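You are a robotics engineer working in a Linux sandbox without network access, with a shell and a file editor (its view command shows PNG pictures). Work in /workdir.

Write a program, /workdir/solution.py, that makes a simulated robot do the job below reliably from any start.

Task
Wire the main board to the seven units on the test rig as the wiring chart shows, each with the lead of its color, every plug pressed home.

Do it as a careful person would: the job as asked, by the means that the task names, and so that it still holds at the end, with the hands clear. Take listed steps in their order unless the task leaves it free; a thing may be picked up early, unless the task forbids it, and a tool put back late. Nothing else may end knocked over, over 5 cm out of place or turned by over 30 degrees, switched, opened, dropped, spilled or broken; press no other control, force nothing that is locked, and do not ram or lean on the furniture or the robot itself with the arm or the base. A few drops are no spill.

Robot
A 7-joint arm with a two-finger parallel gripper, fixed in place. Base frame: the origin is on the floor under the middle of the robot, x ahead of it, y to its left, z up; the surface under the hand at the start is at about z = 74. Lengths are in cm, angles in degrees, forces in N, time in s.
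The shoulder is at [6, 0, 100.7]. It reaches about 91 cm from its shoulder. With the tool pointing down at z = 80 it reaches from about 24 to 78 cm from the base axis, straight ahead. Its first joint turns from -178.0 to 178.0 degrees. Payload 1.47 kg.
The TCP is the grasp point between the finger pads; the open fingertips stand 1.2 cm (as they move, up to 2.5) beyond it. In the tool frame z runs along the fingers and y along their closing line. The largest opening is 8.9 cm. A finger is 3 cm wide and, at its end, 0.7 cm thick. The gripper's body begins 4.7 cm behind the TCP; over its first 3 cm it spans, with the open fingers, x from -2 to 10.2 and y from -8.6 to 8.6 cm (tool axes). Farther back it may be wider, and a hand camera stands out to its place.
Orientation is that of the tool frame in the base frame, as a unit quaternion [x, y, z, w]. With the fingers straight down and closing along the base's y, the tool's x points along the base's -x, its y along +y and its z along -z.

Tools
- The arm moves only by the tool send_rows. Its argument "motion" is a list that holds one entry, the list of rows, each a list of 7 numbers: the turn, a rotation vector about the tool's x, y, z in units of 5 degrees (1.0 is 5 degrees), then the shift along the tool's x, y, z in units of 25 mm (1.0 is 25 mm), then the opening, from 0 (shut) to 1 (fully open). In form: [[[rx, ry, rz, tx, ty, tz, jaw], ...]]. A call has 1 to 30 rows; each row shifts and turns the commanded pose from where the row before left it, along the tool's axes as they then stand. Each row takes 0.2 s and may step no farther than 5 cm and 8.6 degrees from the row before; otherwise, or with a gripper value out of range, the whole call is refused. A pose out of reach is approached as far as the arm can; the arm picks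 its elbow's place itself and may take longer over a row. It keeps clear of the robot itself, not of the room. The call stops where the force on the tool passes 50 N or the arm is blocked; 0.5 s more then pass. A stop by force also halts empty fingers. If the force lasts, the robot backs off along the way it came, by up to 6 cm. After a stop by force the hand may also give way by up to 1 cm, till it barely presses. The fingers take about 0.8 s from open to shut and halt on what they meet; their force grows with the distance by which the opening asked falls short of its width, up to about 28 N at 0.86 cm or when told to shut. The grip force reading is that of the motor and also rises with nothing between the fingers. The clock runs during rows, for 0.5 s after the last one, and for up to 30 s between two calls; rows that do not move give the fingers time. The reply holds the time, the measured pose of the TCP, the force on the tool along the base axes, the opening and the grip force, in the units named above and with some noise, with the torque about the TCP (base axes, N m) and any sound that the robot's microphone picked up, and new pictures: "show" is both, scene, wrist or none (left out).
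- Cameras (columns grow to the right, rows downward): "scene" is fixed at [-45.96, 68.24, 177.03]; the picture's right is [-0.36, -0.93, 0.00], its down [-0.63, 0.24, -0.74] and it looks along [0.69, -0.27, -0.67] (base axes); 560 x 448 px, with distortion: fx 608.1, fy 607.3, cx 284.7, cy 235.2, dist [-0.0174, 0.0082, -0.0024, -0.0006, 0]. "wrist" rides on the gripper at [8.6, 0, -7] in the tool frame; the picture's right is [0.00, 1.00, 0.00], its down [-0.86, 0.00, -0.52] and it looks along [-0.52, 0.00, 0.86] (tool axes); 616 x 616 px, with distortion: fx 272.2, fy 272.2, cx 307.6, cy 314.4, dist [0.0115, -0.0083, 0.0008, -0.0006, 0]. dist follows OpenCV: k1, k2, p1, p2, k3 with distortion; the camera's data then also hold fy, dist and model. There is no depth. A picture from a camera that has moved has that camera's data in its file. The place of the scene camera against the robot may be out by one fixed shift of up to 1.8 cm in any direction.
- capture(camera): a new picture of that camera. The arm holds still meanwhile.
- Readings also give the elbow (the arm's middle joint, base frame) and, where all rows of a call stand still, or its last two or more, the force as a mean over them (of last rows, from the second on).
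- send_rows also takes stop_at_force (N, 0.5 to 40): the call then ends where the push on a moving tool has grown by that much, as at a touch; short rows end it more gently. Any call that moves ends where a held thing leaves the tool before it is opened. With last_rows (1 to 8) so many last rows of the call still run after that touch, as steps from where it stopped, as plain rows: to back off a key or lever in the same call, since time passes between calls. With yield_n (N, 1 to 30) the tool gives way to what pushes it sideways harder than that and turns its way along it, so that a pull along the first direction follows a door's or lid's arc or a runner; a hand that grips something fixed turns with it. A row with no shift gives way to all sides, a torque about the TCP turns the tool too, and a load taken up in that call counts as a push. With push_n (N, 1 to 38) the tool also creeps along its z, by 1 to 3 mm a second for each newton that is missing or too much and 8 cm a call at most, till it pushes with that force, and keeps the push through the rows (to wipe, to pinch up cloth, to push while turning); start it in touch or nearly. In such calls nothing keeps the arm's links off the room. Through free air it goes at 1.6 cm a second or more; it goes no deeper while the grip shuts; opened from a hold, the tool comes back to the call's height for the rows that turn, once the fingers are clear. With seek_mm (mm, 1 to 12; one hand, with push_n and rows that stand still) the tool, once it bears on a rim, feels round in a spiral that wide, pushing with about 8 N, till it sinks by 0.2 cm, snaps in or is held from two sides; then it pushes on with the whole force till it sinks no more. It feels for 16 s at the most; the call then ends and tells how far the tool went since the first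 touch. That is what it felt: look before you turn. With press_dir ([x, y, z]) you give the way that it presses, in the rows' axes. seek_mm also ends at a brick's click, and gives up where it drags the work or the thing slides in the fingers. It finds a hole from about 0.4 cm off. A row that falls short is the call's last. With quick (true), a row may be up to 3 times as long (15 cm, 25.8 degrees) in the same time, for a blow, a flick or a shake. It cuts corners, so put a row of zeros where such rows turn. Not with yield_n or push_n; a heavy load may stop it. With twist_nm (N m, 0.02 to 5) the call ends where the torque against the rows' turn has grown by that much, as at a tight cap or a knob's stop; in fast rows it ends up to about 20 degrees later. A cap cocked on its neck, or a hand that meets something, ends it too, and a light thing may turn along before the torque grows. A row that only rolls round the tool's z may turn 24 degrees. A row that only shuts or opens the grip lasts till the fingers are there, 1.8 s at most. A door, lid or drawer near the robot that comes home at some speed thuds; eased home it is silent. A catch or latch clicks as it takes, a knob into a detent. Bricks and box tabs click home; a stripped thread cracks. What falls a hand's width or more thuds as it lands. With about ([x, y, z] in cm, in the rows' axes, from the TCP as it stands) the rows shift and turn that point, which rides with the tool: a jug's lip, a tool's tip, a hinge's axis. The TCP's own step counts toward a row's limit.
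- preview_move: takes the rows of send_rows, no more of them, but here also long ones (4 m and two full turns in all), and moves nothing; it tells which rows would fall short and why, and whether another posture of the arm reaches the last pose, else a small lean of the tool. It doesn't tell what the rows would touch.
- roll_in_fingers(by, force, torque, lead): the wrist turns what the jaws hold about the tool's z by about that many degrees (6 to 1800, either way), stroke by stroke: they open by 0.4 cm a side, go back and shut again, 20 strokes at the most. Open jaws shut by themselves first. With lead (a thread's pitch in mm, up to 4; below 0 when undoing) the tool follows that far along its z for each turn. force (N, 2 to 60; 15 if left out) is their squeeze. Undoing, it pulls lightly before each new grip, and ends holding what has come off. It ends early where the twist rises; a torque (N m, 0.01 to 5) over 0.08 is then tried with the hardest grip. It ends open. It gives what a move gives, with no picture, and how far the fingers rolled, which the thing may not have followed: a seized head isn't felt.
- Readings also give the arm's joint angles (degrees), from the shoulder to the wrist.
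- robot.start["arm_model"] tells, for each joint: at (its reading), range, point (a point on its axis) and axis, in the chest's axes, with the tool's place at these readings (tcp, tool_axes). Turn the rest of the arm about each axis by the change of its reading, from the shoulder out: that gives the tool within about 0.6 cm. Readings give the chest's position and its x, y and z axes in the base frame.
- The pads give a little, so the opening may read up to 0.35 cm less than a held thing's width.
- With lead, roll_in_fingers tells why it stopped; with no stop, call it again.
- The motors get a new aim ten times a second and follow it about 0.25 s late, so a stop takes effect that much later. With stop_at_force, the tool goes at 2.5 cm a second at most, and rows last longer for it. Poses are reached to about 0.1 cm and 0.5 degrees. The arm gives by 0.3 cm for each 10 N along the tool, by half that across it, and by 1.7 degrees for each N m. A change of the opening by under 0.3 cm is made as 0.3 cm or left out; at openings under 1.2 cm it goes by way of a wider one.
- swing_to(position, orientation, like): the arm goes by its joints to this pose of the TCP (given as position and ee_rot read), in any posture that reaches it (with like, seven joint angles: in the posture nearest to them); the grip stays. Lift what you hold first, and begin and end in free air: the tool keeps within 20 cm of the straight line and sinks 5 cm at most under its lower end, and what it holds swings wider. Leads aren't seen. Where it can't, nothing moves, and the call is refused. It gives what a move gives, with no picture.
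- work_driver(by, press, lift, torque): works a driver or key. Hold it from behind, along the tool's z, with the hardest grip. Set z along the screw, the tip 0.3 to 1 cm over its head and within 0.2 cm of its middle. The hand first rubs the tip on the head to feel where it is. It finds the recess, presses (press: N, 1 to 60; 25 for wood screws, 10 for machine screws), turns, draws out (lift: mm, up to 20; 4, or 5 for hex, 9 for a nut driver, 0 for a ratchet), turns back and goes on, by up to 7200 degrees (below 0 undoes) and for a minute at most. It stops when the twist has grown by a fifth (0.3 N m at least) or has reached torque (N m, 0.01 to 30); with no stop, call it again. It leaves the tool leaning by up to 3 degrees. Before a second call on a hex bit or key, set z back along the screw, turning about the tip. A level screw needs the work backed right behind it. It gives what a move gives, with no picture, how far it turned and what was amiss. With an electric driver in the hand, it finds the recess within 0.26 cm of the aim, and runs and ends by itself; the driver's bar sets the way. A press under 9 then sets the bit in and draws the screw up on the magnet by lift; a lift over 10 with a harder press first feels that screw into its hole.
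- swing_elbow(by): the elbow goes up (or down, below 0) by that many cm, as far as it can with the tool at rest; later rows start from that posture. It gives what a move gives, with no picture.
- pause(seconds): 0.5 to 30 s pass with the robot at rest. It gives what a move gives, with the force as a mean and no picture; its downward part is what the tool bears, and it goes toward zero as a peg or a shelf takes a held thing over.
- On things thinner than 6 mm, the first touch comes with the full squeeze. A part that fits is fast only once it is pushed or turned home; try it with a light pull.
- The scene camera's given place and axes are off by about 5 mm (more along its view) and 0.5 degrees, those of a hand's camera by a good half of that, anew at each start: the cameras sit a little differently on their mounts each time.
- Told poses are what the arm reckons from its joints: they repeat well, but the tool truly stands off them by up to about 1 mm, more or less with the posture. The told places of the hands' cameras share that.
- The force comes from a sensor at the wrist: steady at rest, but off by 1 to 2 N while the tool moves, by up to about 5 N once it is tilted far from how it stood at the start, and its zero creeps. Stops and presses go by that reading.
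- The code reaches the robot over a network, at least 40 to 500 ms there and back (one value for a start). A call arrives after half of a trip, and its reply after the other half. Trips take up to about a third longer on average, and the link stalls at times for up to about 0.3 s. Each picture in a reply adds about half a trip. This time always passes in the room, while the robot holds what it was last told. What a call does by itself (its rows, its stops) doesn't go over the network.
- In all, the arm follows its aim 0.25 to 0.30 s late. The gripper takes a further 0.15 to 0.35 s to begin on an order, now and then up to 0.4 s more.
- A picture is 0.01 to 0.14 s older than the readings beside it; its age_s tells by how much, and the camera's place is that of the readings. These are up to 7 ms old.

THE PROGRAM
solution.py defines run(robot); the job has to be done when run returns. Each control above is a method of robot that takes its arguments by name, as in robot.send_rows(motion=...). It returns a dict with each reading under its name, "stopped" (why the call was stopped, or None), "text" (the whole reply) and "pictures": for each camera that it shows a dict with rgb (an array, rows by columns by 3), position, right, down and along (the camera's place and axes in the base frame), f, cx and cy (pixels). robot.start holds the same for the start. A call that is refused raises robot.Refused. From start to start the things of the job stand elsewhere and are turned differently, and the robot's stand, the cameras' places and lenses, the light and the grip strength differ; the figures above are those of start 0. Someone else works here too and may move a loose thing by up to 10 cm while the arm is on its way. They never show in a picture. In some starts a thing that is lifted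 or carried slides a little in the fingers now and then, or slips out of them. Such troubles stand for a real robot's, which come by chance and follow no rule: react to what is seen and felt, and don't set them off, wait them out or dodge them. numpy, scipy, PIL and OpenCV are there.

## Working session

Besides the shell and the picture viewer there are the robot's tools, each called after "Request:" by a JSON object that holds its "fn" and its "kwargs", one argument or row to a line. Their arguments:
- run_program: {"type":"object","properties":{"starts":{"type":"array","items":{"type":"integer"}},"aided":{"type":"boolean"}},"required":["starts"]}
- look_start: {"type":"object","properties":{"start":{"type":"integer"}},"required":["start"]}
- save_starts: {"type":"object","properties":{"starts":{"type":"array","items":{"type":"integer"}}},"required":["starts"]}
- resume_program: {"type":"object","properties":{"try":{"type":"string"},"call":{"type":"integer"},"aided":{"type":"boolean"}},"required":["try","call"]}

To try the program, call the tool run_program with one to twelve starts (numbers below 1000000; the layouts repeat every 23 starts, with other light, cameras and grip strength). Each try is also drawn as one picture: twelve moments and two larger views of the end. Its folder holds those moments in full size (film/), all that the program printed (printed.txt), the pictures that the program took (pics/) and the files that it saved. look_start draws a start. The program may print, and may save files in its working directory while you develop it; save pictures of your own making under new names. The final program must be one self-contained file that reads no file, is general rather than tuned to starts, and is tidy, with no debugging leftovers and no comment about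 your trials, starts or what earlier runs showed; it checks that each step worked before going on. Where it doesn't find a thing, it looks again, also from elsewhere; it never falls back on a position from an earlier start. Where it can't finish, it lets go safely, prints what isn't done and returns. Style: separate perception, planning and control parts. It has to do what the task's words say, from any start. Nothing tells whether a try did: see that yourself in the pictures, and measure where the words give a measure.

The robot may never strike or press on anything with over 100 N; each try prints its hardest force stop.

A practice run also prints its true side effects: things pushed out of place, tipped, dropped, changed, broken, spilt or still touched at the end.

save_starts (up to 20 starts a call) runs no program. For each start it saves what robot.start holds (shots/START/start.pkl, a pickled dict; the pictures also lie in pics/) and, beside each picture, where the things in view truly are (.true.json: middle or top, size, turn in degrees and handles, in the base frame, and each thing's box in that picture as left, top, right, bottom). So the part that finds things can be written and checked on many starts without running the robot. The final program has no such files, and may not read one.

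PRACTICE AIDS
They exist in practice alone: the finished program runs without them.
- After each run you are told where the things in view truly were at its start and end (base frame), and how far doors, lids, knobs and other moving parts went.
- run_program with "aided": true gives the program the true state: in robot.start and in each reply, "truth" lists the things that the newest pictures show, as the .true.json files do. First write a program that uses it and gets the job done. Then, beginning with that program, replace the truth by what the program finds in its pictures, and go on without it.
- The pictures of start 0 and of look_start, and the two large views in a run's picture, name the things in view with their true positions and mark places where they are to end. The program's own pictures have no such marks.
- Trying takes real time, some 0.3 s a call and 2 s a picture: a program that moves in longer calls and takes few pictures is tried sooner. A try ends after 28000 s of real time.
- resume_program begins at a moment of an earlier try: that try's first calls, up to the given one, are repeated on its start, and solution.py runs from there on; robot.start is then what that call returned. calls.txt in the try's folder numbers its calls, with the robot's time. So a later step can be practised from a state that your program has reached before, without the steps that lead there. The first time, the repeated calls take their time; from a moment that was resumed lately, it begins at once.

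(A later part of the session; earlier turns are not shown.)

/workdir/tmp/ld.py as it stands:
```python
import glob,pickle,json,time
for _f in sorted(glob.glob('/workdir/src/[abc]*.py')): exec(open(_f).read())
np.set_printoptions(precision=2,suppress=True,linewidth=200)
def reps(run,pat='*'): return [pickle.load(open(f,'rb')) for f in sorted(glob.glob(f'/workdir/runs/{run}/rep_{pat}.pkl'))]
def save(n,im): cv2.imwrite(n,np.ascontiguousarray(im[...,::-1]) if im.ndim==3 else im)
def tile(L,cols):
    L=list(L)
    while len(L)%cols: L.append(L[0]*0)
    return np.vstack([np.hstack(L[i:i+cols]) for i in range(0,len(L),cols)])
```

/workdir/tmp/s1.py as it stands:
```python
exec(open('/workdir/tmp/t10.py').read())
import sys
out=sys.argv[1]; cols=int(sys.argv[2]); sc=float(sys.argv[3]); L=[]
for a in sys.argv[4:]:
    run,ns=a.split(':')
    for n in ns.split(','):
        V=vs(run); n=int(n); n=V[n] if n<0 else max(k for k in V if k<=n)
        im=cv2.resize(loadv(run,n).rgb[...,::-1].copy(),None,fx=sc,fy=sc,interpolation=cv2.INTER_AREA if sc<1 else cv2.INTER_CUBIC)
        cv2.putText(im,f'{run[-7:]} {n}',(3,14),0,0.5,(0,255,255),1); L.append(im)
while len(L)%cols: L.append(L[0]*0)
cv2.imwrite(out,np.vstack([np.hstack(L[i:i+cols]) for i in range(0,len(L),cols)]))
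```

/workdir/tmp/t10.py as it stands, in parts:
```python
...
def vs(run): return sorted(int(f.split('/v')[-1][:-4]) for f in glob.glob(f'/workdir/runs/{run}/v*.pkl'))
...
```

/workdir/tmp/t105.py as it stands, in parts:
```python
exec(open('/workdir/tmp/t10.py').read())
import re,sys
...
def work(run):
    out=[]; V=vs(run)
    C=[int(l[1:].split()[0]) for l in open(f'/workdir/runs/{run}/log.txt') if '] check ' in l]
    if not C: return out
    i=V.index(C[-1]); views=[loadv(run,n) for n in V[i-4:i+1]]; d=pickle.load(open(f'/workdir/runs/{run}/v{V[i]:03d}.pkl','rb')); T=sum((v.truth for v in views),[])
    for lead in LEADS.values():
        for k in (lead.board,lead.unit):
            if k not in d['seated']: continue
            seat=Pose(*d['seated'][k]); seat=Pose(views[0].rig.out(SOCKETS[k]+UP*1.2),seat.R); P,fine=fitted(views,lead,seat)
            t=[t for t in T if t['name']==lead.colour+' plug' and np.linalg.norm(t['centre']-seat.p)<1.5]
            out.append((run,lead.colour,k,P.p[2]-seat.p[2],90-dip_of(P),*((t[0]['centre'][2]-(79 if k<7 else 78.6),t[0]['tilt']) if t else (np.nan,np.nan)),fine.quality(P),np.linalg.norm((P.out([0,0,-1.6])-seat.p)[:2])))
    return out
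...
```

```bash
cd /workdir; python tmp/ev.py $(ls runs | grep "^027") | cut -c1-800; grep -n "check\|pop\|HOOK\|SETBACK\|== " runs/027_start69/log.txt | cut -c1-250 | tail -42
```

```text
start35 whA:68/0x2r whB:59/-180 grA:68/0x2r grB:56/-180 209.puA!SETBACK_connect_boar puA:59/-180 puB:60/-90 yeA:68/-60r yeB:61/-90 reA:68/-180 reB:54/-90 blA:62/-180 blB:51/-90r 544.blBHOOK 564.orA!no_way_on orA:53/-30 orB:54/-90 649.orBHOOK
start36 whA:68/0x2 whB:53/-180r grA:68/0 grB:56/-180 puA:68/-180 puB:58/-90 yeA:62/-60x3 yeB:62/-90 reA:68/-180 reB:55/-60 blA:68/-180 blB:50/-90 orA:68/0 orB:62/-90
start37 whA:68/0x5 whB:54/-180 grA:68/0 grB:56/-180 puA:56/-180 251.puB!SETBACK_connect_othe 260.puBnogrip 269.puBlay 280.puBnogrip 289.puBlay puB:68/0 yeA:56/-60 yeB:59/-90 reA:68/-180 reB:64/-90 blA:68/-180 blB:51/-90 orA:68/0 orB:56/-90r
start38 whA:62/0 whB:54/-180x2r grA:68/0 grB:56/-180 puA:68/-180 puB:53/-90 yeA:62/-60 yeB:64/-90 reA:56/-180 reB:61/-90 blA:68/-180 blB:50/-90 orA:56/0 orB:68/-90
start39 whA:69/0x2 whB:55/-180 grA:68/0 grB:56/-180r puA:68/-180 puB:59/-90 yeA:62/-120 yeB:64/-90 reA:68/-180 reB:54/-90 blA:68/-180 blB:49/-90 orA:68/0 orB:63/-90
start40 33.whA!SETBACK_connect_boar 73.whAlay whA:56/0x5 whB:60/-90 grA:67/0 grB:56/-180 296.puAlay puA:68/-180 354.puBnogrip 363.puBlay 374.puBnogrip 383.puBlay puB:65/0 yeA:56/-60 yeB:55/-90 reA:68/-180x2r reB:62/-90 blA:68/-180 blB:54/-90r orA:68/0 1007.orB!not_go orB:48/-90r
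start41 whA:56/0 whB:60/-180 grA:68/0 grB:57/-180 puA:68/-180 puB:51/-90x3 yeA:62/-120 yeB:64/-90r 344.yeBHOOK reA:68/-180 reB:50/-90 blA:68/-180 blB:48/-120 529.orA!no_way_on orA:53/0 orB:56/-90rrrr
start42 whA:62/0 whB:57/-180 grA:68/0 grB:57/-180x2r 194.puA!SETBACK_connect_boar puA:53/-180 puB:58/-90 yeA:62/-90r yeB:59/-90 364.yeBHOOK reA:56/-150 426.reB!squarely reB:60/-60rr blA:68/-180 blB:54/-90rr orA:68/0 orB:47/-90
start43 whA:68/0x2 whB:56/-180x3 grA:68/0 grB:56/-180r puA:68/-180 puB:59/-90 yeA:62/-120 yeB:62/-90 reA:68/-180 reB:52/-90 blA:68/-180 489.blB!in_the_way blB:51/-90 orA:68/0 orB:55/-90
start44 whA:62/0 whB:55/-180 grA:68/0 grB:57/-180r puA:68/-180 puB:58/-90 yeA:62/-120 yeB:62/-90r reA:68/-180 reB:52/-90 blA:68/-180 blB:51/-90 orA:68/0 546.orB!not_where orB:54/-90r
start45 35.whAlay whA:56/0 whB:52/-180 grA:68/0x3r grB:61/-180 237.puAlay puA:68/-180 301.puB!SETBACK_connect_othe 310.puBnogrip 316.puBlay 327.puBnogrip 336.puBlay puB:65/0x2r yeA:50/-60 yeB:59/-90 reA:68/-180 reB:55/-90r blA:68/-180x12rr blB:55/-90r orA:68/0 orB:64/-90x2
start69 whA:68/0x5r whB:58/-180 grA:68/0 grB:55/-180 puA:68/-180r puB:54/-90x3 yeA:62/-120x2rr yeB:59/-90 406.yeBHOOK reA:68/-180 473.reBpv reB:52/-90 blA:68/-180 blB:50/-90 orA:62/0 orB:61/-90x3rrrr 735.whBnone 794.whB!cannot_be_taken 810.whBnone 849.whB!cannot_be_taken 869.whBnone
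4:[19 35s] == connect_board white
14:[95 180s] == connect_other_end white
21:[137 268s] == connect_board green
27:[173 342s] == connect_other_end green
34:[213 419s] == connect_board purple
40:[254 505s] == connect_other_end purple
49:[316 614s] == connect_board yellow
56:[368 718s] == connect_other_end yellow
62:[406 788s]   HOOK [ 0.   1.9 12.4] [ 2.58  2.66 -6.72] [ 1.06 -0.08 -0.9 ]
63:[408 793s]   HOOK [ 0.1 -0.5 10.3] [ 0.39  0.36 -0.04] [0.85 1.13 0.2 ]
64:[410 796s]   HOOK [ 0.1 -0.3 11.5] [ 2.91  2.86 -7.63] [ 0.78  0.35 -0.1 ]
65:[412 800s]   HOOK [-1.8  0.4 10.2] [ 1.57 -1.46 -0.06] [2.33 0.06 0.6 ]
66:[414 802s]   HOOK [-1.   0.1 10.8] [ 3.18  3.16 -8.31] [ 1.27 -0.01  0.3 ]
67:[417 808s]   HOOK [ 2.9  0.2 10.4] [ 3.18  3.21 -8.7 ] [-0.07  0.5   1.  ]
68:[419 811s]   HOOK [ 4.1  0.5 10. ] [-1.96  2.09 -0.09] [-1.63  0.08  1.4 ]
69:[421 815s]   HOOK [ 3.3 -0.5 11.8] [ 2.65  2.73 -7.3 ] [ 0.35  0.21 -0.8 ]
70:[423 818s]   HOOK [ 3.2 -0.1 10.3] [ 2.46  2.61 -0.11] [ 1.27 -0.43  0.1 ]
72:[431 836s] == connect_board red
78:[471 920s] == connect_other_end red
86:[516 1011s] == connect_board blue
92:[555 1096s] == connect_other_end blue
99:[599 1183s] == connect_board orange
105:[638 1262s] == connect_other_end orange
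113:[718 1397s] check blJ 0.8 blU 0.7 reJ 0.8 reU 0.8 puJ 0.8 puU 0.7 yeJ 0.8 yeU 0.6 whJ -0.8 whU 0.4 grJ 0.7 grU 0.8 orJ 0.7 orU 0.9 | out [4]
114:[718 1397s] == connect_other_end white
120:[794 1765s] SETBACK connect_other_end the free white plug cannot be taken w 2.2 q [  48.   81.   88.   59. -128.  118.  112.]
121:[796 1794s] == connect_other_end white
126:[849 2143s] SETBACK connect_other_end the free white plug cannot be taken w 2.2 q [  90.  -53. -101.  147. -118.   -0.   70.]
127:[851 2176s] == connect_other_end white
```

```bash
cd /workdir && for s in 69 41 42; do awk '/connect_other_end yellow/,/connect_board red/' runs/027_start$s/log.txt | cut -c1-200; ls runs/027_start$s/v[34]*.pkl | sed 's/.*\/v//;s/.pkl//' | tr '\n' ' '; echo; done
```

```text
[368 718s] == connect_other_end yellow
[373 729s]   inspect yellow [14.9 -8.2  1.3] [ -88.   22. -172.] h 0.0 
[383 747s]   grasped lean 59 w 1.4 open 3.0 tipx -0.51 width 1.4 N 27.8 
[385 752s]   carried side 270 w 1.4 
[403 782s]    press 1.06/0 1.02/3 0.85/5 0.81/8 0.64/9 0.56/11 0.51/13 0.08/11snap 0.08/13 0.07/16 0.05/20
[403 782s]   HOME off [-0.    0.02 -0.1 ]
[406 788s]   HOOK [ 0.   1.9 12.4] [ 2.58  2.66 -6.72] [ 1.06 -0.08 -0.9 ]
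[408 793s]   HOOK [ 0.1 -0.5 10.3] [ 0.39  0.36 -0.04] [0.85 1.13 0.2 ]
[410 796s]   HOOK [ 0.1 -0.3 11.5] [ 2.91  2.86 -7.63] [ 0.78  0.35 -0.1 ]
[412 800s]   HOOK [-1.8  0.4 10.2] [ 1.57 -1.46 -0.06] [2.33 0.06 0.6 ]
[414 802s]   HOOK [-1.   0.1 10.8] [ 3.18  3.16 -8.31] [ 1.27 -0.01  0.3 ]
[417 808s]   HOOK [ 2.9  0.2 10.4] [ 3.18  3.21 -8.7 ] [-0.07  0.5   1.  ]
[419 811s]   HOOK [ 4.1  0.5 10. ] [-1.96  2.09 -0.09] [-1.63  0.08  1.4 ]
[421 815s]   HOOK [ 3.3 -0.5 11.8] [ 2.65  2.73 -7.3 ] [ 0.35  0.21 -0.8 ]
[423 818s]   HOOK [ 3.2 -0.1 10.3] [ 2.46  2.61 -0.11] [ 1.27 -0.43  0.1 ]
[431 836s] scan (36, 6) red:(21,-15)(33,10)
[431 836s] == connect_board red
316 318 320 325 327 333 337 347 371 373 379 381 385 389 431 435 437 442 444 450 454 477 479 484 486 489 493 
[305 604s] == connect_other_end yellow
[312 617s]   inspect yellow [14.8 -8.4  1.1] [-81.  33.  91.] h 0.0 
[321 635s]   grasped lean 64 w 1.4 open 3.0 tipx -0.45 width 1.4 N 27.8 
[323 639s]   carried side -90 w 1.4 
[341 670s]    press 1.01/0 0.88/3 0.68/5 0.60/8 0.53/11 0.48/16 0.41/19 0.32/22 -0.06/16r-4 -0.25/18snap -0.27/22
[341 670s]   HOME off [-0.    0.03  0.17]
[344 675s]   HOOK [ 0.1  2.5 10.6] [ 4.3  -0.03 -8.29] [ 0.3 -0.5 -0.7]
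[346 678s]   HOOK [-0.   1.4  9.9] [ 2.46  0.08 -0.01] [-0.4  1.7  1. ]
[348 681s]   HOOK [-0.   1.8 10.6] [ 4.17  0.04 -8.29] [ 0.7  0.  -0.4]
[350 684s]   HOOK [-0.9  2.1  9.9] [-0.06 -3.13 -0.01] [1.5 0.  0.3]
[352 686s]   HOOK [-0.1  1.7 10.7] [ 4.15 -0.06 -8.18] [ 0.6 -0.2 -0.8]
[361 708s] scan (36, 6) red:(33,17)(32,-12)
[361 708s] == connect_board red
310 312 318 320 323 327 361 363 365 371 373 379 383 402 404 410 412 416 420 442 444 446 449 451 457 461 481 483 489 491 494 498 
[330 670s] == connect_other_end yellow
[336 678s]   inspect yellow [-12.4  -9.    1.1] [-90.  21. 172.] h 0.0 
[342 686s]   grasped lean 59 w 1.4 open 3.0 tipx -0.93 width 1.44 N 25.2 
[344 691s]   carried side -90 w 1.44 
[361 720s]    press 0.96/1 0.83/4 0.71/6 0.65/9 0.51/10 0.44/14 0.36/17 -0.03/14snap -0.03/18 -0.06/22
[361 720s]   HOME off [-0.07  0.07  0.02]
[364 726s]   HOOK [-0.1  2.7 11.5] [ 4.05  0.07 -7.45] [-0.6  0.3 -2.2]
[372 745s] scan (36, 6) red:(31,-7)(22,20)
[372 745s] == connect_board red
301 307 311 334 336 339 341 344 348 372 374 376 381 383 389 393 414 416 422 424 433 435 441 443 447 451 474 477 479 485 487 493 497 
```

```bash
cd /workdir && python tmp/s1.py tmp/a.png 3 0.85 027_start69:373,385,389 027_start41:312,323,327 027_start42:336,344,348
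```

```text
(no output)
```

View /workdir/tmp/a.png

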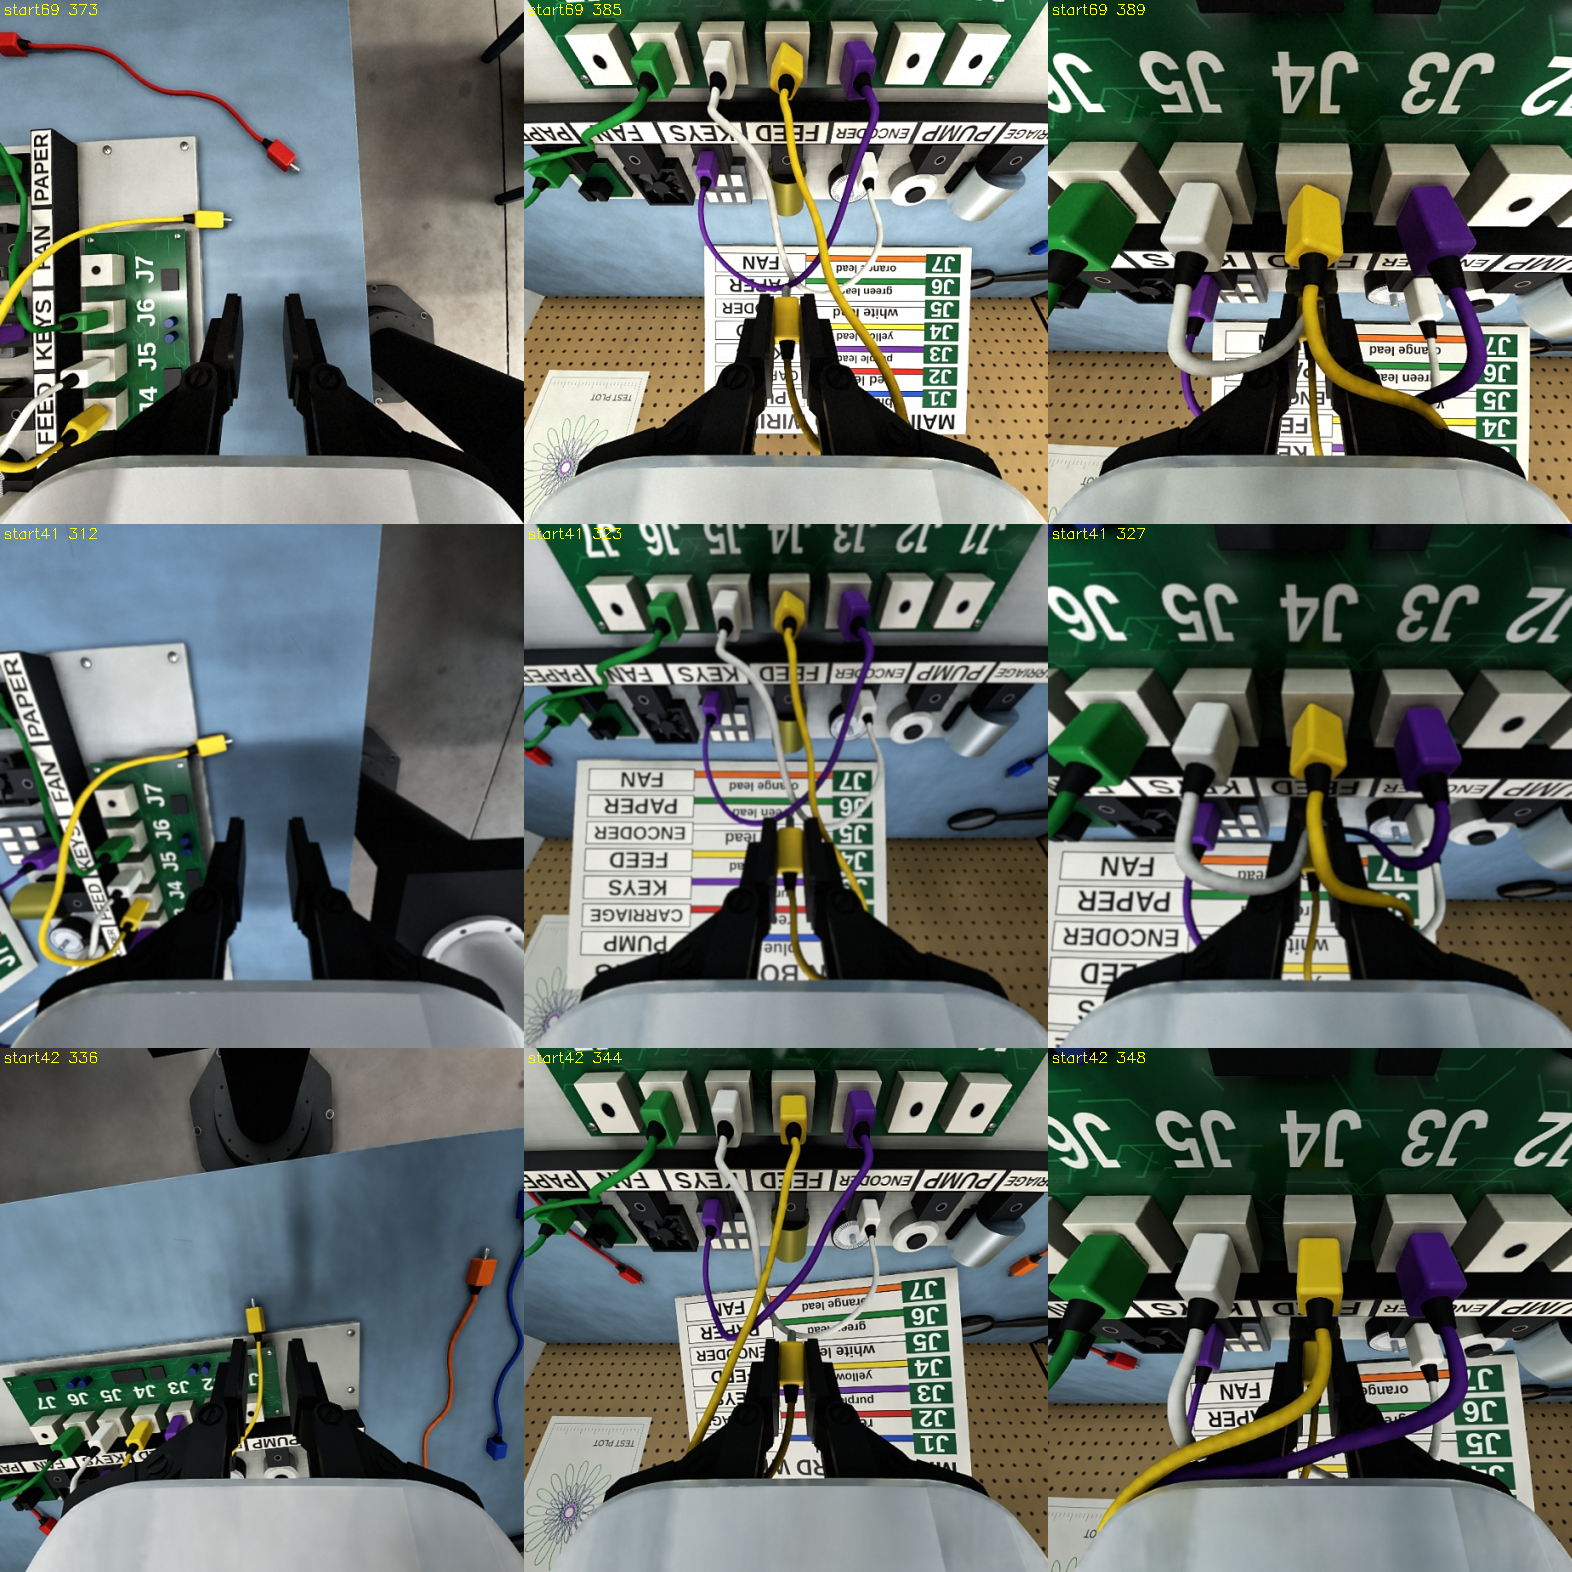

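```bash
cd /workdir && cat > tmp/t108.py <<'EOF'
# montage of the picture before the first press of a step; args: out colour A|B runs...
exec(open('/workdir/tmp/t10.py').read())
import sys,re
out,colour,end=sys.argv[1:4]; L=[]
for run in sys.argv[4:]:
    lines=open(f'/workdir/runs/{run}/log.txt').read().split('\n'); on=False; car=None; hooks=0; got=None
    for l in lines:
        if '] == connect' in l:
            if got: break
            on=l.split()[-1]==colour and (('board' in l)==(end=='A'))
        if not on: continue
        n=int(l[1:].split()[0]) if l.startswith('[') else 0
        if 'carried side' in l: car=n; side=l.split()[4]
        if 'HOME' in l: got=(car,n)
        if 'HOOK' in l: hooks+=1
    if not got: continue
    V=[k for k in vs(run) if got[0]<=k<=got[1]]
    ims=[]
    for k in V[:2]:
        d=pickle.load(open(f'/workdir/runs/{run}/v{k:03d}.pkl','rb')); im=cv2.imdecode(d['pic']['rgb'],1)[...,::-1][20:530,100:516]
        ims.append(cv2.resize(im,None,fx=.42,fy=.42,interpolation=cv2.INTER_AREA))
    im=np.hstack(ims).copy(); cv2.putText(im,f'{run[1:3]}_{run[9:]} {side} h{hooks}',(3,14),0,0.55,(0,0,255) if hooks else (0,255,255),2); L.append(im)
cols=5
while len(L)%cols: L.append(L[0]*0)
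cv2.imwrite(out,np.vstack([np.hstack(L[i:i+cols]) for i in range(0,len(L),cols)]))
EOF
python tmp/t108.py tmp/a.png yellow B $(ls runs | grep "^02[457]")
```

```text
(no output)
```

View /workdir/tmp/a.png

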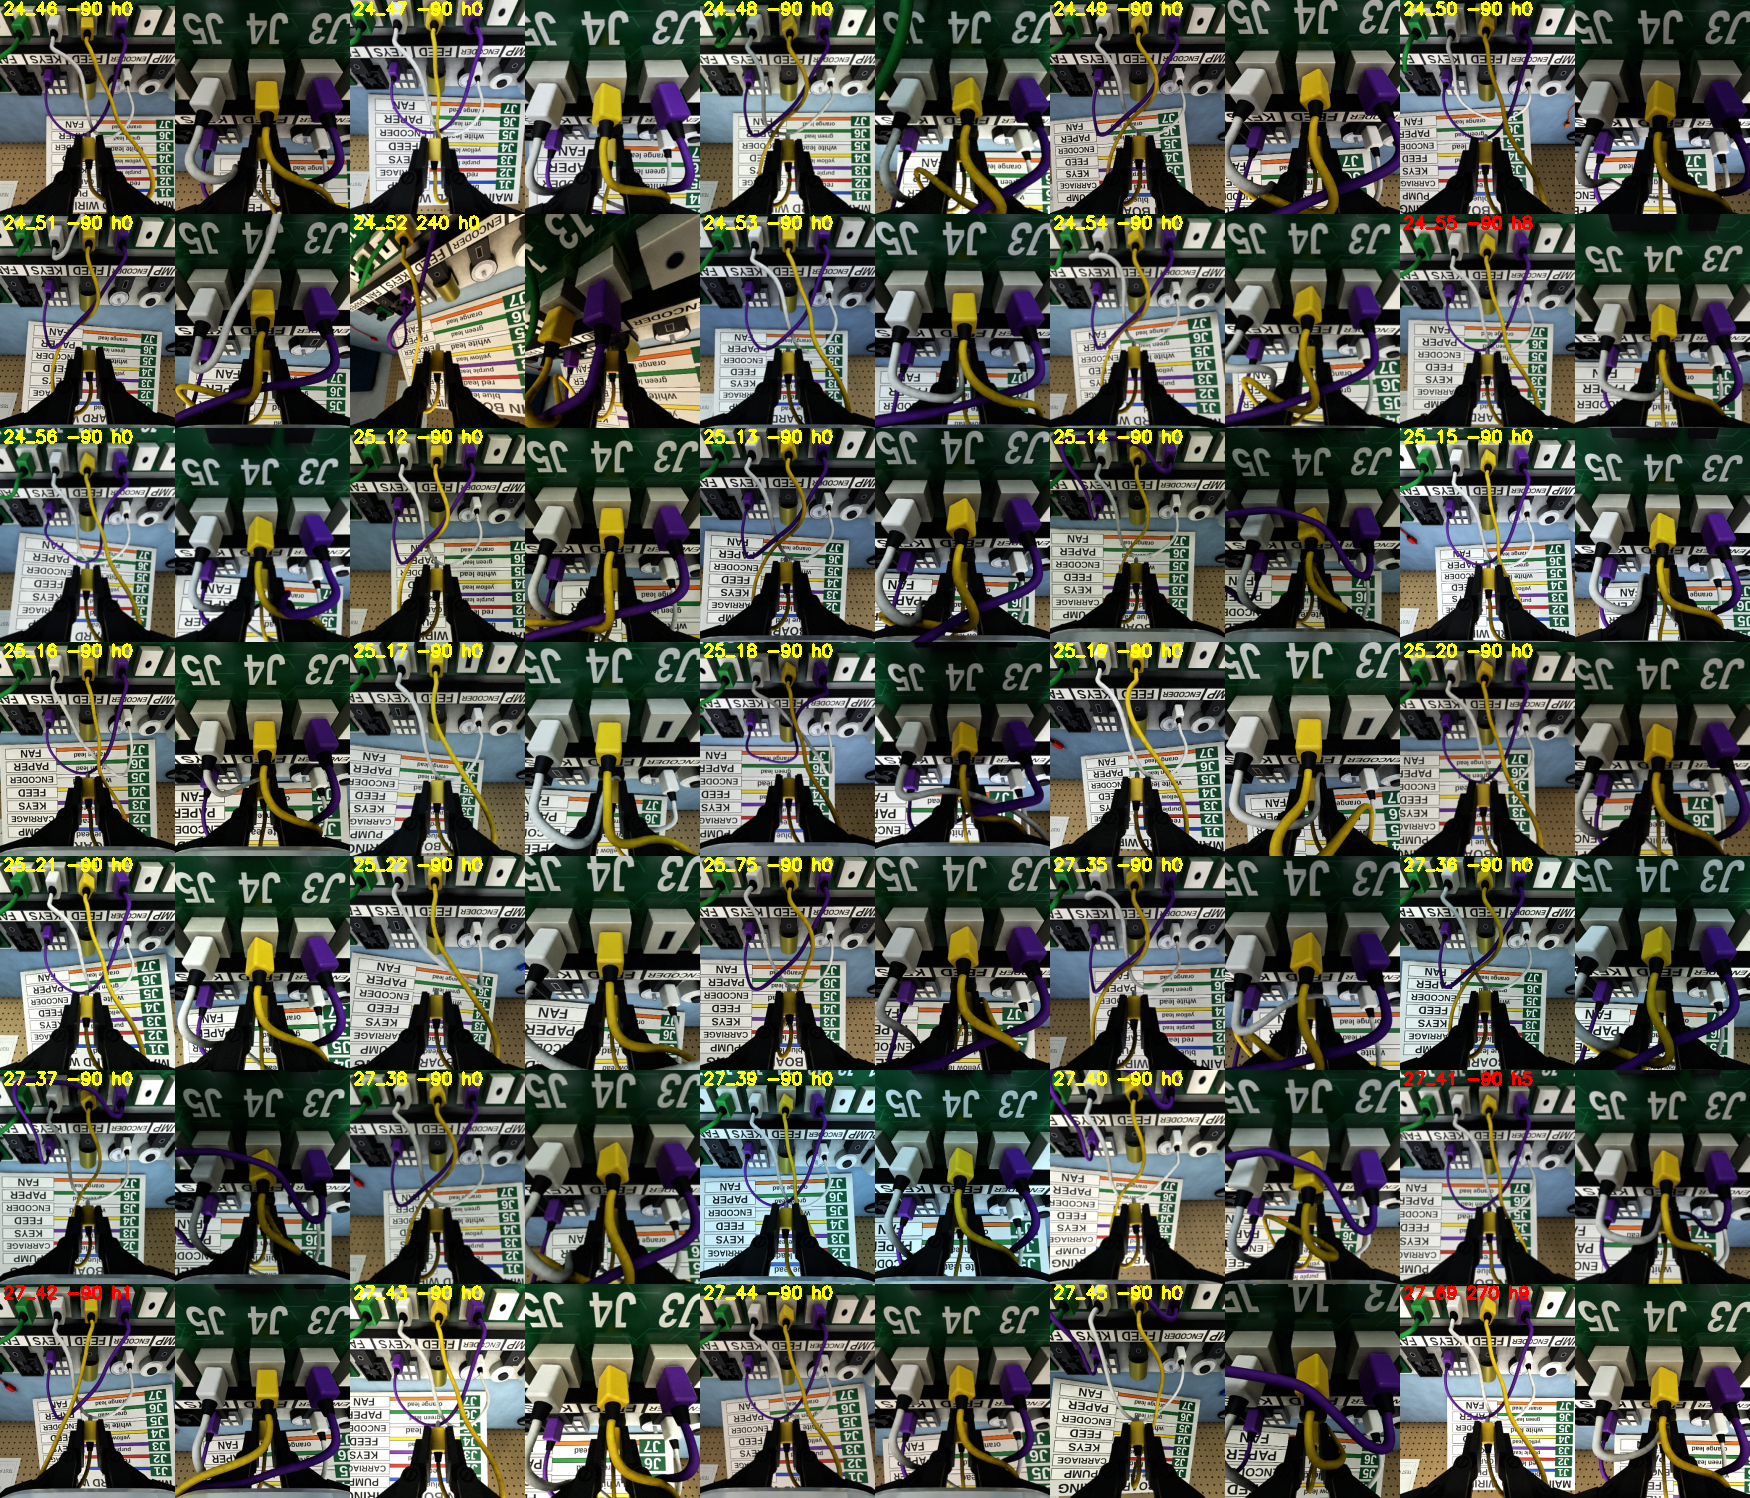

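```bash
cd /workdir && python tmp/ev.py $(ls runs | grep "^01[5-9]\|^02[0-2]") 2>/dev/null | sed 's/:[0-9-]*\/[0-9-]*//g; s/[0-9]*\.\([a-z][a-z][AB]\)\(none\|nogrip\|pv\|SHORT\) //g' | cut -c1-260; ls runs | cut -c1-3 | uniq -c | tail -14
```

```text
start0 puA puB 98.yeAlay yeA yeBr whAx2 215.whAPOP 245.puBOVER 251.P2 251.lay 252.POP,THUD 252.!left_the_tool 288.whB!not_where 300.whBOVER 306.P4 306.lay 307.POP whA 377.whB!squarely whBr 420.grAlay grA grB 514.puA!not_found 584.orAlay orA orBr reA 708.reB!in
start1 puA puBr 92.yeAlay yeA yeBr 168.yeBPOP 231.yeBlay 252.yeB!squarely 270.yeBlay 317.yeBIN(56/-90,x1) 325.P10 whAx5 whBx12rrr 677.grA!not_go grA 730.grBOVER 735.P5 735.lay 736.POP 794.yeBOVER 800.P3 800.lay 801.POP 837.yeAlay 861.yeA!in_the_way 881.yeAlay 
start10 yeAx2 yeB puA puB whAx3 whBx4 285.grA!no_way_on grAx5 grBx4 420.grBPOP puB orAx5 orBr 588.reAlay 648.reA!not_go 670.reAlay reA reBr blA blBx3
start11 puA puBr 97.yeAlay yeA yeBr 182.whAlay whA whBx10 358.grAlay grA grB reA reBr blA blB orA orB
start2 puA puB yeA yeBx2rr whAx2 whBx2r reA reB grA grB blA blB orA orB
start3 whA whB 96.yeAlay yeA yeB 186.grAlay grA 246.grB!no_way_on grB 294.puAlay 301.puATHUD,THUD 319.puA!not_found orA orBrrrr reA reBr blA blBr 851.P12 866.P5 897.P12
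start4 yeA yeB puAx2r 143.puB!squarely puB whA whBx5r 293.grAlay grA grB reA reB blA 483.blB!SETBACK_inspect_the_ blB orA 643.orBOVER 648.P6 648.lay 649.POP 692.orA!not_where 728.orA!not_where 765.orA!not_where orA orB
start5 puA puB 96.yeAlay yeA yeBr 191.whA!left_the_tool whA whBx4 reAx2r reBr grA grB blA 484.blB!in_the_way 515.blBlay blB orA orBrrr
start6 whA whB 88.yeAlay yeA yeB 178.grAlay grA grBx2rr 280.puAlay puA puBr reA reBr blA blB orA orB
start7 puA puB 93.yeAlay yeA yeBr whA whB grA grB orA 346.orB!in_the_way 369.orBlay orB 421.reAlay reA 480.reB!in_the_way reB blA 564.blB!in_the_way 595.blBlay blB
start8 puAx7 puBx2 155.yeAlay yeA yeB whA 266.whAPOP 293.puBOVER 299.P2 299.lay 300.POP 327.whBOVER 332.P4 332.lay 333.POP whA 635.whB!not_go whBrr 683.puAlay 704.puA!no_way_on 719.puA!not_where puA puBx2 reA reBx2 888.grAlay grA grBx2rr blA blBx2 orA orBx2rr 
start9 puA puB 104.yeAlay yeA yeB 190.whAlay 212.whA!no_way_on 233.whAlay whA whB 315.grAlay grA 376.grBlay grB reA reB blA blB orA orB
      4 013
      1 014
     12 015
      1 016
      3 017
      1 018
     12 019
      4 020
     12 021
     12 022
      4 023
     12 024
     12 025
     12 027
```

```bash
cd /workdir && for r in $(ls runs | grep "^019\|^02[0-4]"); do echo -n "${r:1:2} "; python tmp/ev.py $r 2>/dev/null | sed 's/:[0-9-]*\/[0-9-]*//g; s/[0-9]*\.\([a-z][a-z][AB]\)\(none\|nogrip\|pv\|SHORT\|lay\|![^ ]*\) //g; s/x[0-9]*//g; s/\([AB]\)r*\b/\1/g' | cut -c1-150; done
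```

```text
19 start0 puA puB yeA yeB whA whB grA grB reA reB blA blB orA orB 729.P13 752.P6 777.P4 800.P0
19 start1 puA puB yeA yeB whA whB grA grB orA orB reA reB blA blB 643.P13 653.HOOK 682.P10 692.HOOK 714.POP 725.P6 746.P1 785.P4 842.whBnone
19 start10 puA puB reA reB blA blB whA whB grA 872.grBOVER 884.P5 884.lay 885.POP 924.grA!not_where
19 start11 puA puB yeA yeB whA whB reA reB blA 476.blBIN(61/-90,) 491.P8 grA grB orA orB 758.P8 780.P7 805.P4 829.P0 870.P8
19 start2 yeA yeB puA puB whA whB reA reB grA grB blA blB 611.orAIN(68/0,) 626.P6 orB 718.P10 739.P8 760.P7 783.P3 818.P9 841.P6 878.P9 901.P6
19 start3 whA whB yeA yeB grA grB puA puB reA reB blA blB orA orB 787.P12 809.P8 832.P7 854.P1
19 start4 puA puB yeA yeB whA whB grA grB reA reB orA orB blA blB 674.P5 698.P4 719.P1 740.P0
19 start5 puA puB yeA yeB whA whB reA reB grA 581.grBPOP,THUD 807.yeBOVER 819.P3 819.lay 820.POP,POP,POP,POP,POP 899.grBOVER 908.P5 908.lay 909.POP puA 1
19 start6 whA whB yeA yeB grA grB puA puB reA reB blA blB orA orB 708.P12 732.P8 757.P5 780.P0 814.P12
19 start7 puA puB yeA yeB whA whB grA grB orA orB reA reB blA 603.blBIN(61/-90,) 617.P8
19 start8 puA puB yeA yeB whA whB grA grB reA reB blA blB orA orB 662.P12 686.P9 711.P2 731.P1
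19 start9 puA puB yeA yeB whA whB grA grB reA reB blA blB orA orB 645.P12 668.P11 691.P8 702.HOOK 727.P3
20 start0 grA grB
20 start3 grA grB
20 start5 grA 266.grBOVER 276.P5 276.lay 277.POP grA 361.grBPOP 370.grBnogrip
20 start8 grA 108.grBPOP,THUD grB
21 start0 grA grB puA puB whA whB 463.whBHOOK yeA yeB reA 585.reAPOP 738.whBnone
21 start1 grA grB puA puB whA whB yeA yeB reA reB blA blB orA orB
21 start10 grA grB puA puB whA whB yeA yeB reA reB blA blB orA orB
21 start11 grA grB puA puB whA whB 295.whBHOOK yeA yeB reA reB blA blB orA orB 607.orBHOOK 647.P9 648.POP 
21 start2 grA grB puA puB whA whB yeA yeB reA reB blA blB orA 626.orBIN(66/-90,) orB 999.orBPOP 1235.yeBOVER 1247.P3 1247.lay 1248.POP,POP
21 start3 grA grB puA puB whA whB yeA yeB reA reB blA blB orA orB
21 start4 grA grB puA puB whA whB yeA yeB reA reB blA blB 709.blBHOOK orA orB
21 start5 grA grB puA 345.puBOVER 356.P2 356.lay 357.POP puA puB whA whB yeA yeB reA reB blA blB orA orB 964.P10 965.POP 998.IN(54/-90,) 1050.IN(54/-90,)
21 start6 grA grB puA puB whA 267.whAHOOK whB yeA yeB reA reB blA blB orA orB 834.P2 835.POP  890.P10 891.POP rrrr 948.P10 949.POP  981.P2 982.POP rrr
21 start7 grA grB puA puB whA whB yeA yeB 416.reAIN(68/-180,) 466.reAIN(68/-180,) reA reB blA blB 682.blBHOOK orA orB 791.P1 792.POP 824.IN(54/-90,)  872
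21 start8 grA grB puA puB whA 479.whBOVER 490.P4 490.lay 491.POP whA whB yeA yeB reA reB blA blB 920.orAIN(68/0,) orA orB 1016.whBnone
21 start9 grA grB puA puB whA 360.whBPOP whB 433.whBHOOK 603.whBnone
22 start23 whA whB grA grB puA puB yeA yeB reA reB blA blB orA orB
22 start24 whA whB grA grB puA 340.puBIN(68/0,) 495.puBIN(68/0,) puB yeA yeB 1003.yeBHOOK reA
22 start25 whA whB 183.grAIN(67/0,) 206.grAIN(67/0,) grA grB 638.grBHOOK puA puB yeA yeB reA reB blA blB
22 start26 whA whB grA grB puA puB yeA yeB reA reB blA blB orA 662.orBIN(58/-90,) 693.orBIN(58/-90,) 724.orBIN(58/-90,) orB
22 start27 whA 159.whBIN(53/-180,) 226.whBIN(53/-180,) 544.whBTHUD whB grA grB puA puB
22 start28 whA whB grA grB puA puB yeA yeB reA reB blA blB 573.blBHOOK orA orB
22 start29 whA whB grA grB puA puB yeA yeB reA reB blA blB orA orB
22 start30 whA 143.whBIN(53/-180,) 162.whBIN(53/-180,) 505.whBIN(53/-180,) 631.whBIN(53/-180,) 782.whBIN(53/-180,) 897.whBOVER 907.P4 907.lay 908.POP whA
22 start31 whA whB grA grB puA puB yeA yeB reA reB blA blB orA orB 669.orBHOOK 695.orBPOP,THUD orB
22 start32 whA whB grA grB puA puB yeA yeB reA reB blA 670.blBIN(51/-90,) blB orA orB
22 start33 whA whB grA grB puA puB yeA yeB reA reB blA blB orA orB 599.orBHOOK
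22 start34 whA whB grA grB puA 370.puBPOP puA puB 475.puBHOOK 564.puBOVER 573.P11 573.lay 574.POP puA puB yeA yeB reA reB blA blB orA orB
23 start23 whA
23 start25 whA
23 start32 whA
23 start34 whA
24 start46 whA whB grA grB puA puB yeA yeB reA reB blA blB orA orB
24 start47 whA whB grA grB puA puB yeA yeB reA reB blA blB orA orB
24 start48 whA whB grA 356.grBOVER 368.P5 368.lay 369.POP grA puA puB yeA yeB reA reB blA blB orA orB
24 start49 whA whB grA grB puA puB yeA yeB reA reB blA blB orA orB
24 start50 whA 197.whBOVER 209.P4 209.lay 210.POP whA whB grA grB puA puB yeA yeB reA reB orA orB blA blB
24 start51 whA 210.whBOVER 220.P4 220.lay 221.POP whA grA 525.grBOVER 535.P5 535.lay 536.POP grA puA puB yeA yeB reA reB blA blB orA orB
24 start52 grA 367.grBOVER 378.P5 378.lay 379.POP grA puA puB yeA yeB reA reB blA blB orA orB 972.orBHOOK 1136.whA!not_where
24 start53 whA whB grA grB puA puB yeA yeB reA reB blA blB orA orB
24 start54 whA whB grA grB puA puB yeA yeB reA reB blA blB 540.blBHOOK orA orB 622.orBHOOK
24 start55 whA whB grA grB puA puB yeA yeB 386.yeBHOOK reA reB blA blB orA orB
24 start56 whA whB grA grB puA puB yeA yeB reA reB blA blB orA orB
24 start57 whA whB grA 471.grBOVER 482.P5 482.lay 483.POP grA 755.grBOVER 766.P5 766.lay 767.POP grA 1034.grBOVER 1045.P5 1045.lay 1046.POP grA puA puB
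```

```bash
cd /workdir && grep -n "def press_home\|def reseat\|def firm\|proud" src_018/e_job.py src_021/e_job.py | head; awk '/def (press_again|press_home|reseat)/,/^$/' src_018/e_job.py src_021/e_job.py | head -60; grep -h -A4 "took seated" runs/019_start[0134]/log.txt | grep "took\|press\|clasp\|HOME\|SETB" | cut -c1-170 | head -40; grep -c "HOOK" runs/02[2-7]*/log.txt | grep -v ":0"
```

```text
src_018/e_job.py:192:        """Looks at the seated plugs. Those that have come out are struck off; those that stand proud are returned."""
src_018/e_job.py:200:        proud = []
src_018/e_job.py:208:                    proud.append((lead, socket))
src_018/e_job.py:209:        return proud
src_018/e_job.py:476:        proud = []
src_018/e_job.py:478:            for lead, socket in sorted(proud, key=lambda item: -item[1]):
src_018/e_job.py:483:                proud = self.bench.check()
src_018/e_job.py:484:                if not proud and self.next_lead() is None:
src_018/e_job.py:486:        return proud
src_021/e_job.py:202:        """Looks at the seated plugs. Those that have come out are struck off; those that stand proud are returned."""
    def press_again(self, lead, socket):
        """Takes a plug that is in its socket and pushes it home."""
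        self.take_seated(lead, socket, lambda grip: [[grip.plug]])
        self.arm.press(self.grip.hold.into(PIN_TIP), self.grip.plug.out(PIN_TIP), self.grip.plug.R[:, 0], started=True)
        self.let_go()

    def reseat(self, lead, socket):
        """Takes a plug that is not home in its socket and puts it in anew."""
        self.take_seated(lead, socket, lambda grip: [[grip.plug]])
        self.insert(self.grip.plug, seated=True)
        self.let_go()

[729 1380s]   took seated green 13 lean 68 w 1.2 open 2.7 tipx -0.57 side 270 width 1.2
[738 1394s]    press -0.00/3 -0.01/6 -0.03/10 -0.04/12 -0.08/16 -0.09/18 -0.11/20
[752 1425s]   clasp moved [ 0.01  0.04 -0.01] [-0.2 -0.1  0.1] [-0.2, 0.4, 0.7]
[752 1425s]   took seated orange 6 lean 50 w 1.4 open 2.7 tipx -0.49 side -90 width 1.39
[760 1438s]    press -0.00/6 -0.13/8 -0.30/8 -0.32/13 -0.33/18 -0.35/22
[777 1475s]   clasp moved [0.01 0.08 0.  ] [-0.2  0.1 -0. ] [-2.6, 1.5, 0.8]
[777 1475s]   took seated white 4 lean 50 w 1.2 open 2.7 tipx -0.59 side -90 width 1.2
[785 1488s]    press 0.01/4 -0.01/11 -0.02/14 -0.06/18 -0.22/19 -0.43/20
[800 1522s]   clasp moved [-0.01 -0.03 -0.03] [0.4 0.1 0.4] [0.4, 0.6, 0.7]
[800 1522s]   took seated blue 0 lean 50 w 1.4 open 2.7 tipx -0.45 side 270 width 1.39
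[807 1532s]    press 0.00/4 -0.03/9 -0.03/12 -0.08/17 -0.11/21
[643 1329s]   took seated green 13 lean 68 w 1.2 open 2.7 tipx -0.76 side -90 width 1.2
[650 1340s]    press 0.01/6 -0.01/9 -0.02/13 -0.03/18 -0.07/21
[682 1401s]   took seated yellow 10 lean 68 w 1.4 open 2.7 tipx -0.42 side 270 width 1.41
[689 1412s]    press -0.00/6 -0.02/10 -0.04/15 -0.06/17 -0.07/20
[725 1478s]   took seated orange 6 lean 50 w 1.4 open 2.7 tipx -0.45 side 270 width 1.44
[731 1488s]    press -0.01/7 -0.03/12 -0.06/16 -0.09/21
[746 1522s]   clasp moved [-0.03 -0.01 -0.03] [-0.2  0.2  0.1] [0.4, 2.5, 2.9]
[746 1522s]   took seated red 1 lean 50 w 1.4 open 2.7 tipx -0.56 side -90 width 1.41
[753 1533s]    press 0.01/6 -0.01/10 -0.06/15 -0.10/19 -0.28/20
[785 1596s]   took seated white 4 lean 50 w 1.2 open 2.7 tipx -0.66 side 270 width 1.23
[791 1606s]    press -0.02/8 -0.18/14 -0.26/17 -0.35/21
[820 1731s] SETBACK grasp the fingers did not close squarely on the white plug w 0.0 q [  7.   9.   4. 138. -15.  22.  28.]
[787 1463s]   took seated orange 12 lean 68 w 1.4 open 2.7 tipx -0.53 side -90 width 1.41
[795 1475s]    press -0.00/5 -0.01/8 -0.10/10 -0.12/13 -0.14/17 -0.14/21
[809 1504s]   clasp moved [ 0.02  0.09 -0.01] [-0.1  0.  -0.1] [0.7, 1.6, -0.1]
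[809 1504s]   took seated blue 8 lean 68 w 1.4 open 2.7 tipx -0.53 side -90 width 1.41
[817 1516s]    press 0.01/4 -0.00/9 -0.01/12 -0.01/17 -0.03/20 -0.05/23
[832 1546s]   clasp moved [ 0.07 -0.03 -0.02] [-0.1 -0.1  0. ] [0.3, 1.5, 0.2]
[832 1546s]   took seated red 7 lean 68 w 1.4 open 2.7 tipx -0.45 side 270 width 1.44
[839 1556s]    press -0.01/4 -0.03/9 -0.05/13 -0.07/15 -0.09/21
[854 1587s]   clasp moved [ 0.02 -0.03 -0.01] [0. 0. 0.] [0.8, 1.3, 0.2]
[854 1587s]   took seated red 1 lean 50 w 1.4 open 2.7 tipx -0.46 side -90 width 1.41
[861 1597s]    press -0.01/4 -0.02/10 -0.04/14 -0.08/17 -0.10/22
[674 1301s]   took seated green 5 lean 50 w 1.2 open 2.7 tipx -0.65 side -90 width 1.2
[681 1312s]    press 0.01/5 -0.03/11 -0.05/16 -0.07/19 -0.18/24
[698 1348s]   clasp moved [ 0.01  0.04 -0.01] [-0.   0.3 -0.5] [-1.3, 0.3, -0.1]
[698 1348s]   took seated white 4 lean 50 w 1.2 open 2.7 tipx -0.79 side -90 width 1.2
[703 1355s]    press -0.00/7 -0.01/13 -0.04/21
[719 1391s]   clasp moved [ 0.   -0.05 -0.03] [0. 0. 0.] [-1.4, 0.6, 0.2]
runs/022_start24/log.txt:9
runs/022_start25/log.txt:3
runs/022_start28/log.txt:1
runs/022_start31/log.txt:12
runs/022_start33/log.txt:2
runs/022_start34/log.txt:1
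runs/024_start52/log.txt:3
runs/024_start54/log.txt:3
runs/024_start55/log.txt:8
runs/025_start18/log.txt:1
runs/027_start35/log.txt:4
runs/027_start41/log.txt:5
runs/027_start42/log.txt:1
runs/027_start69/log.txt:9
```

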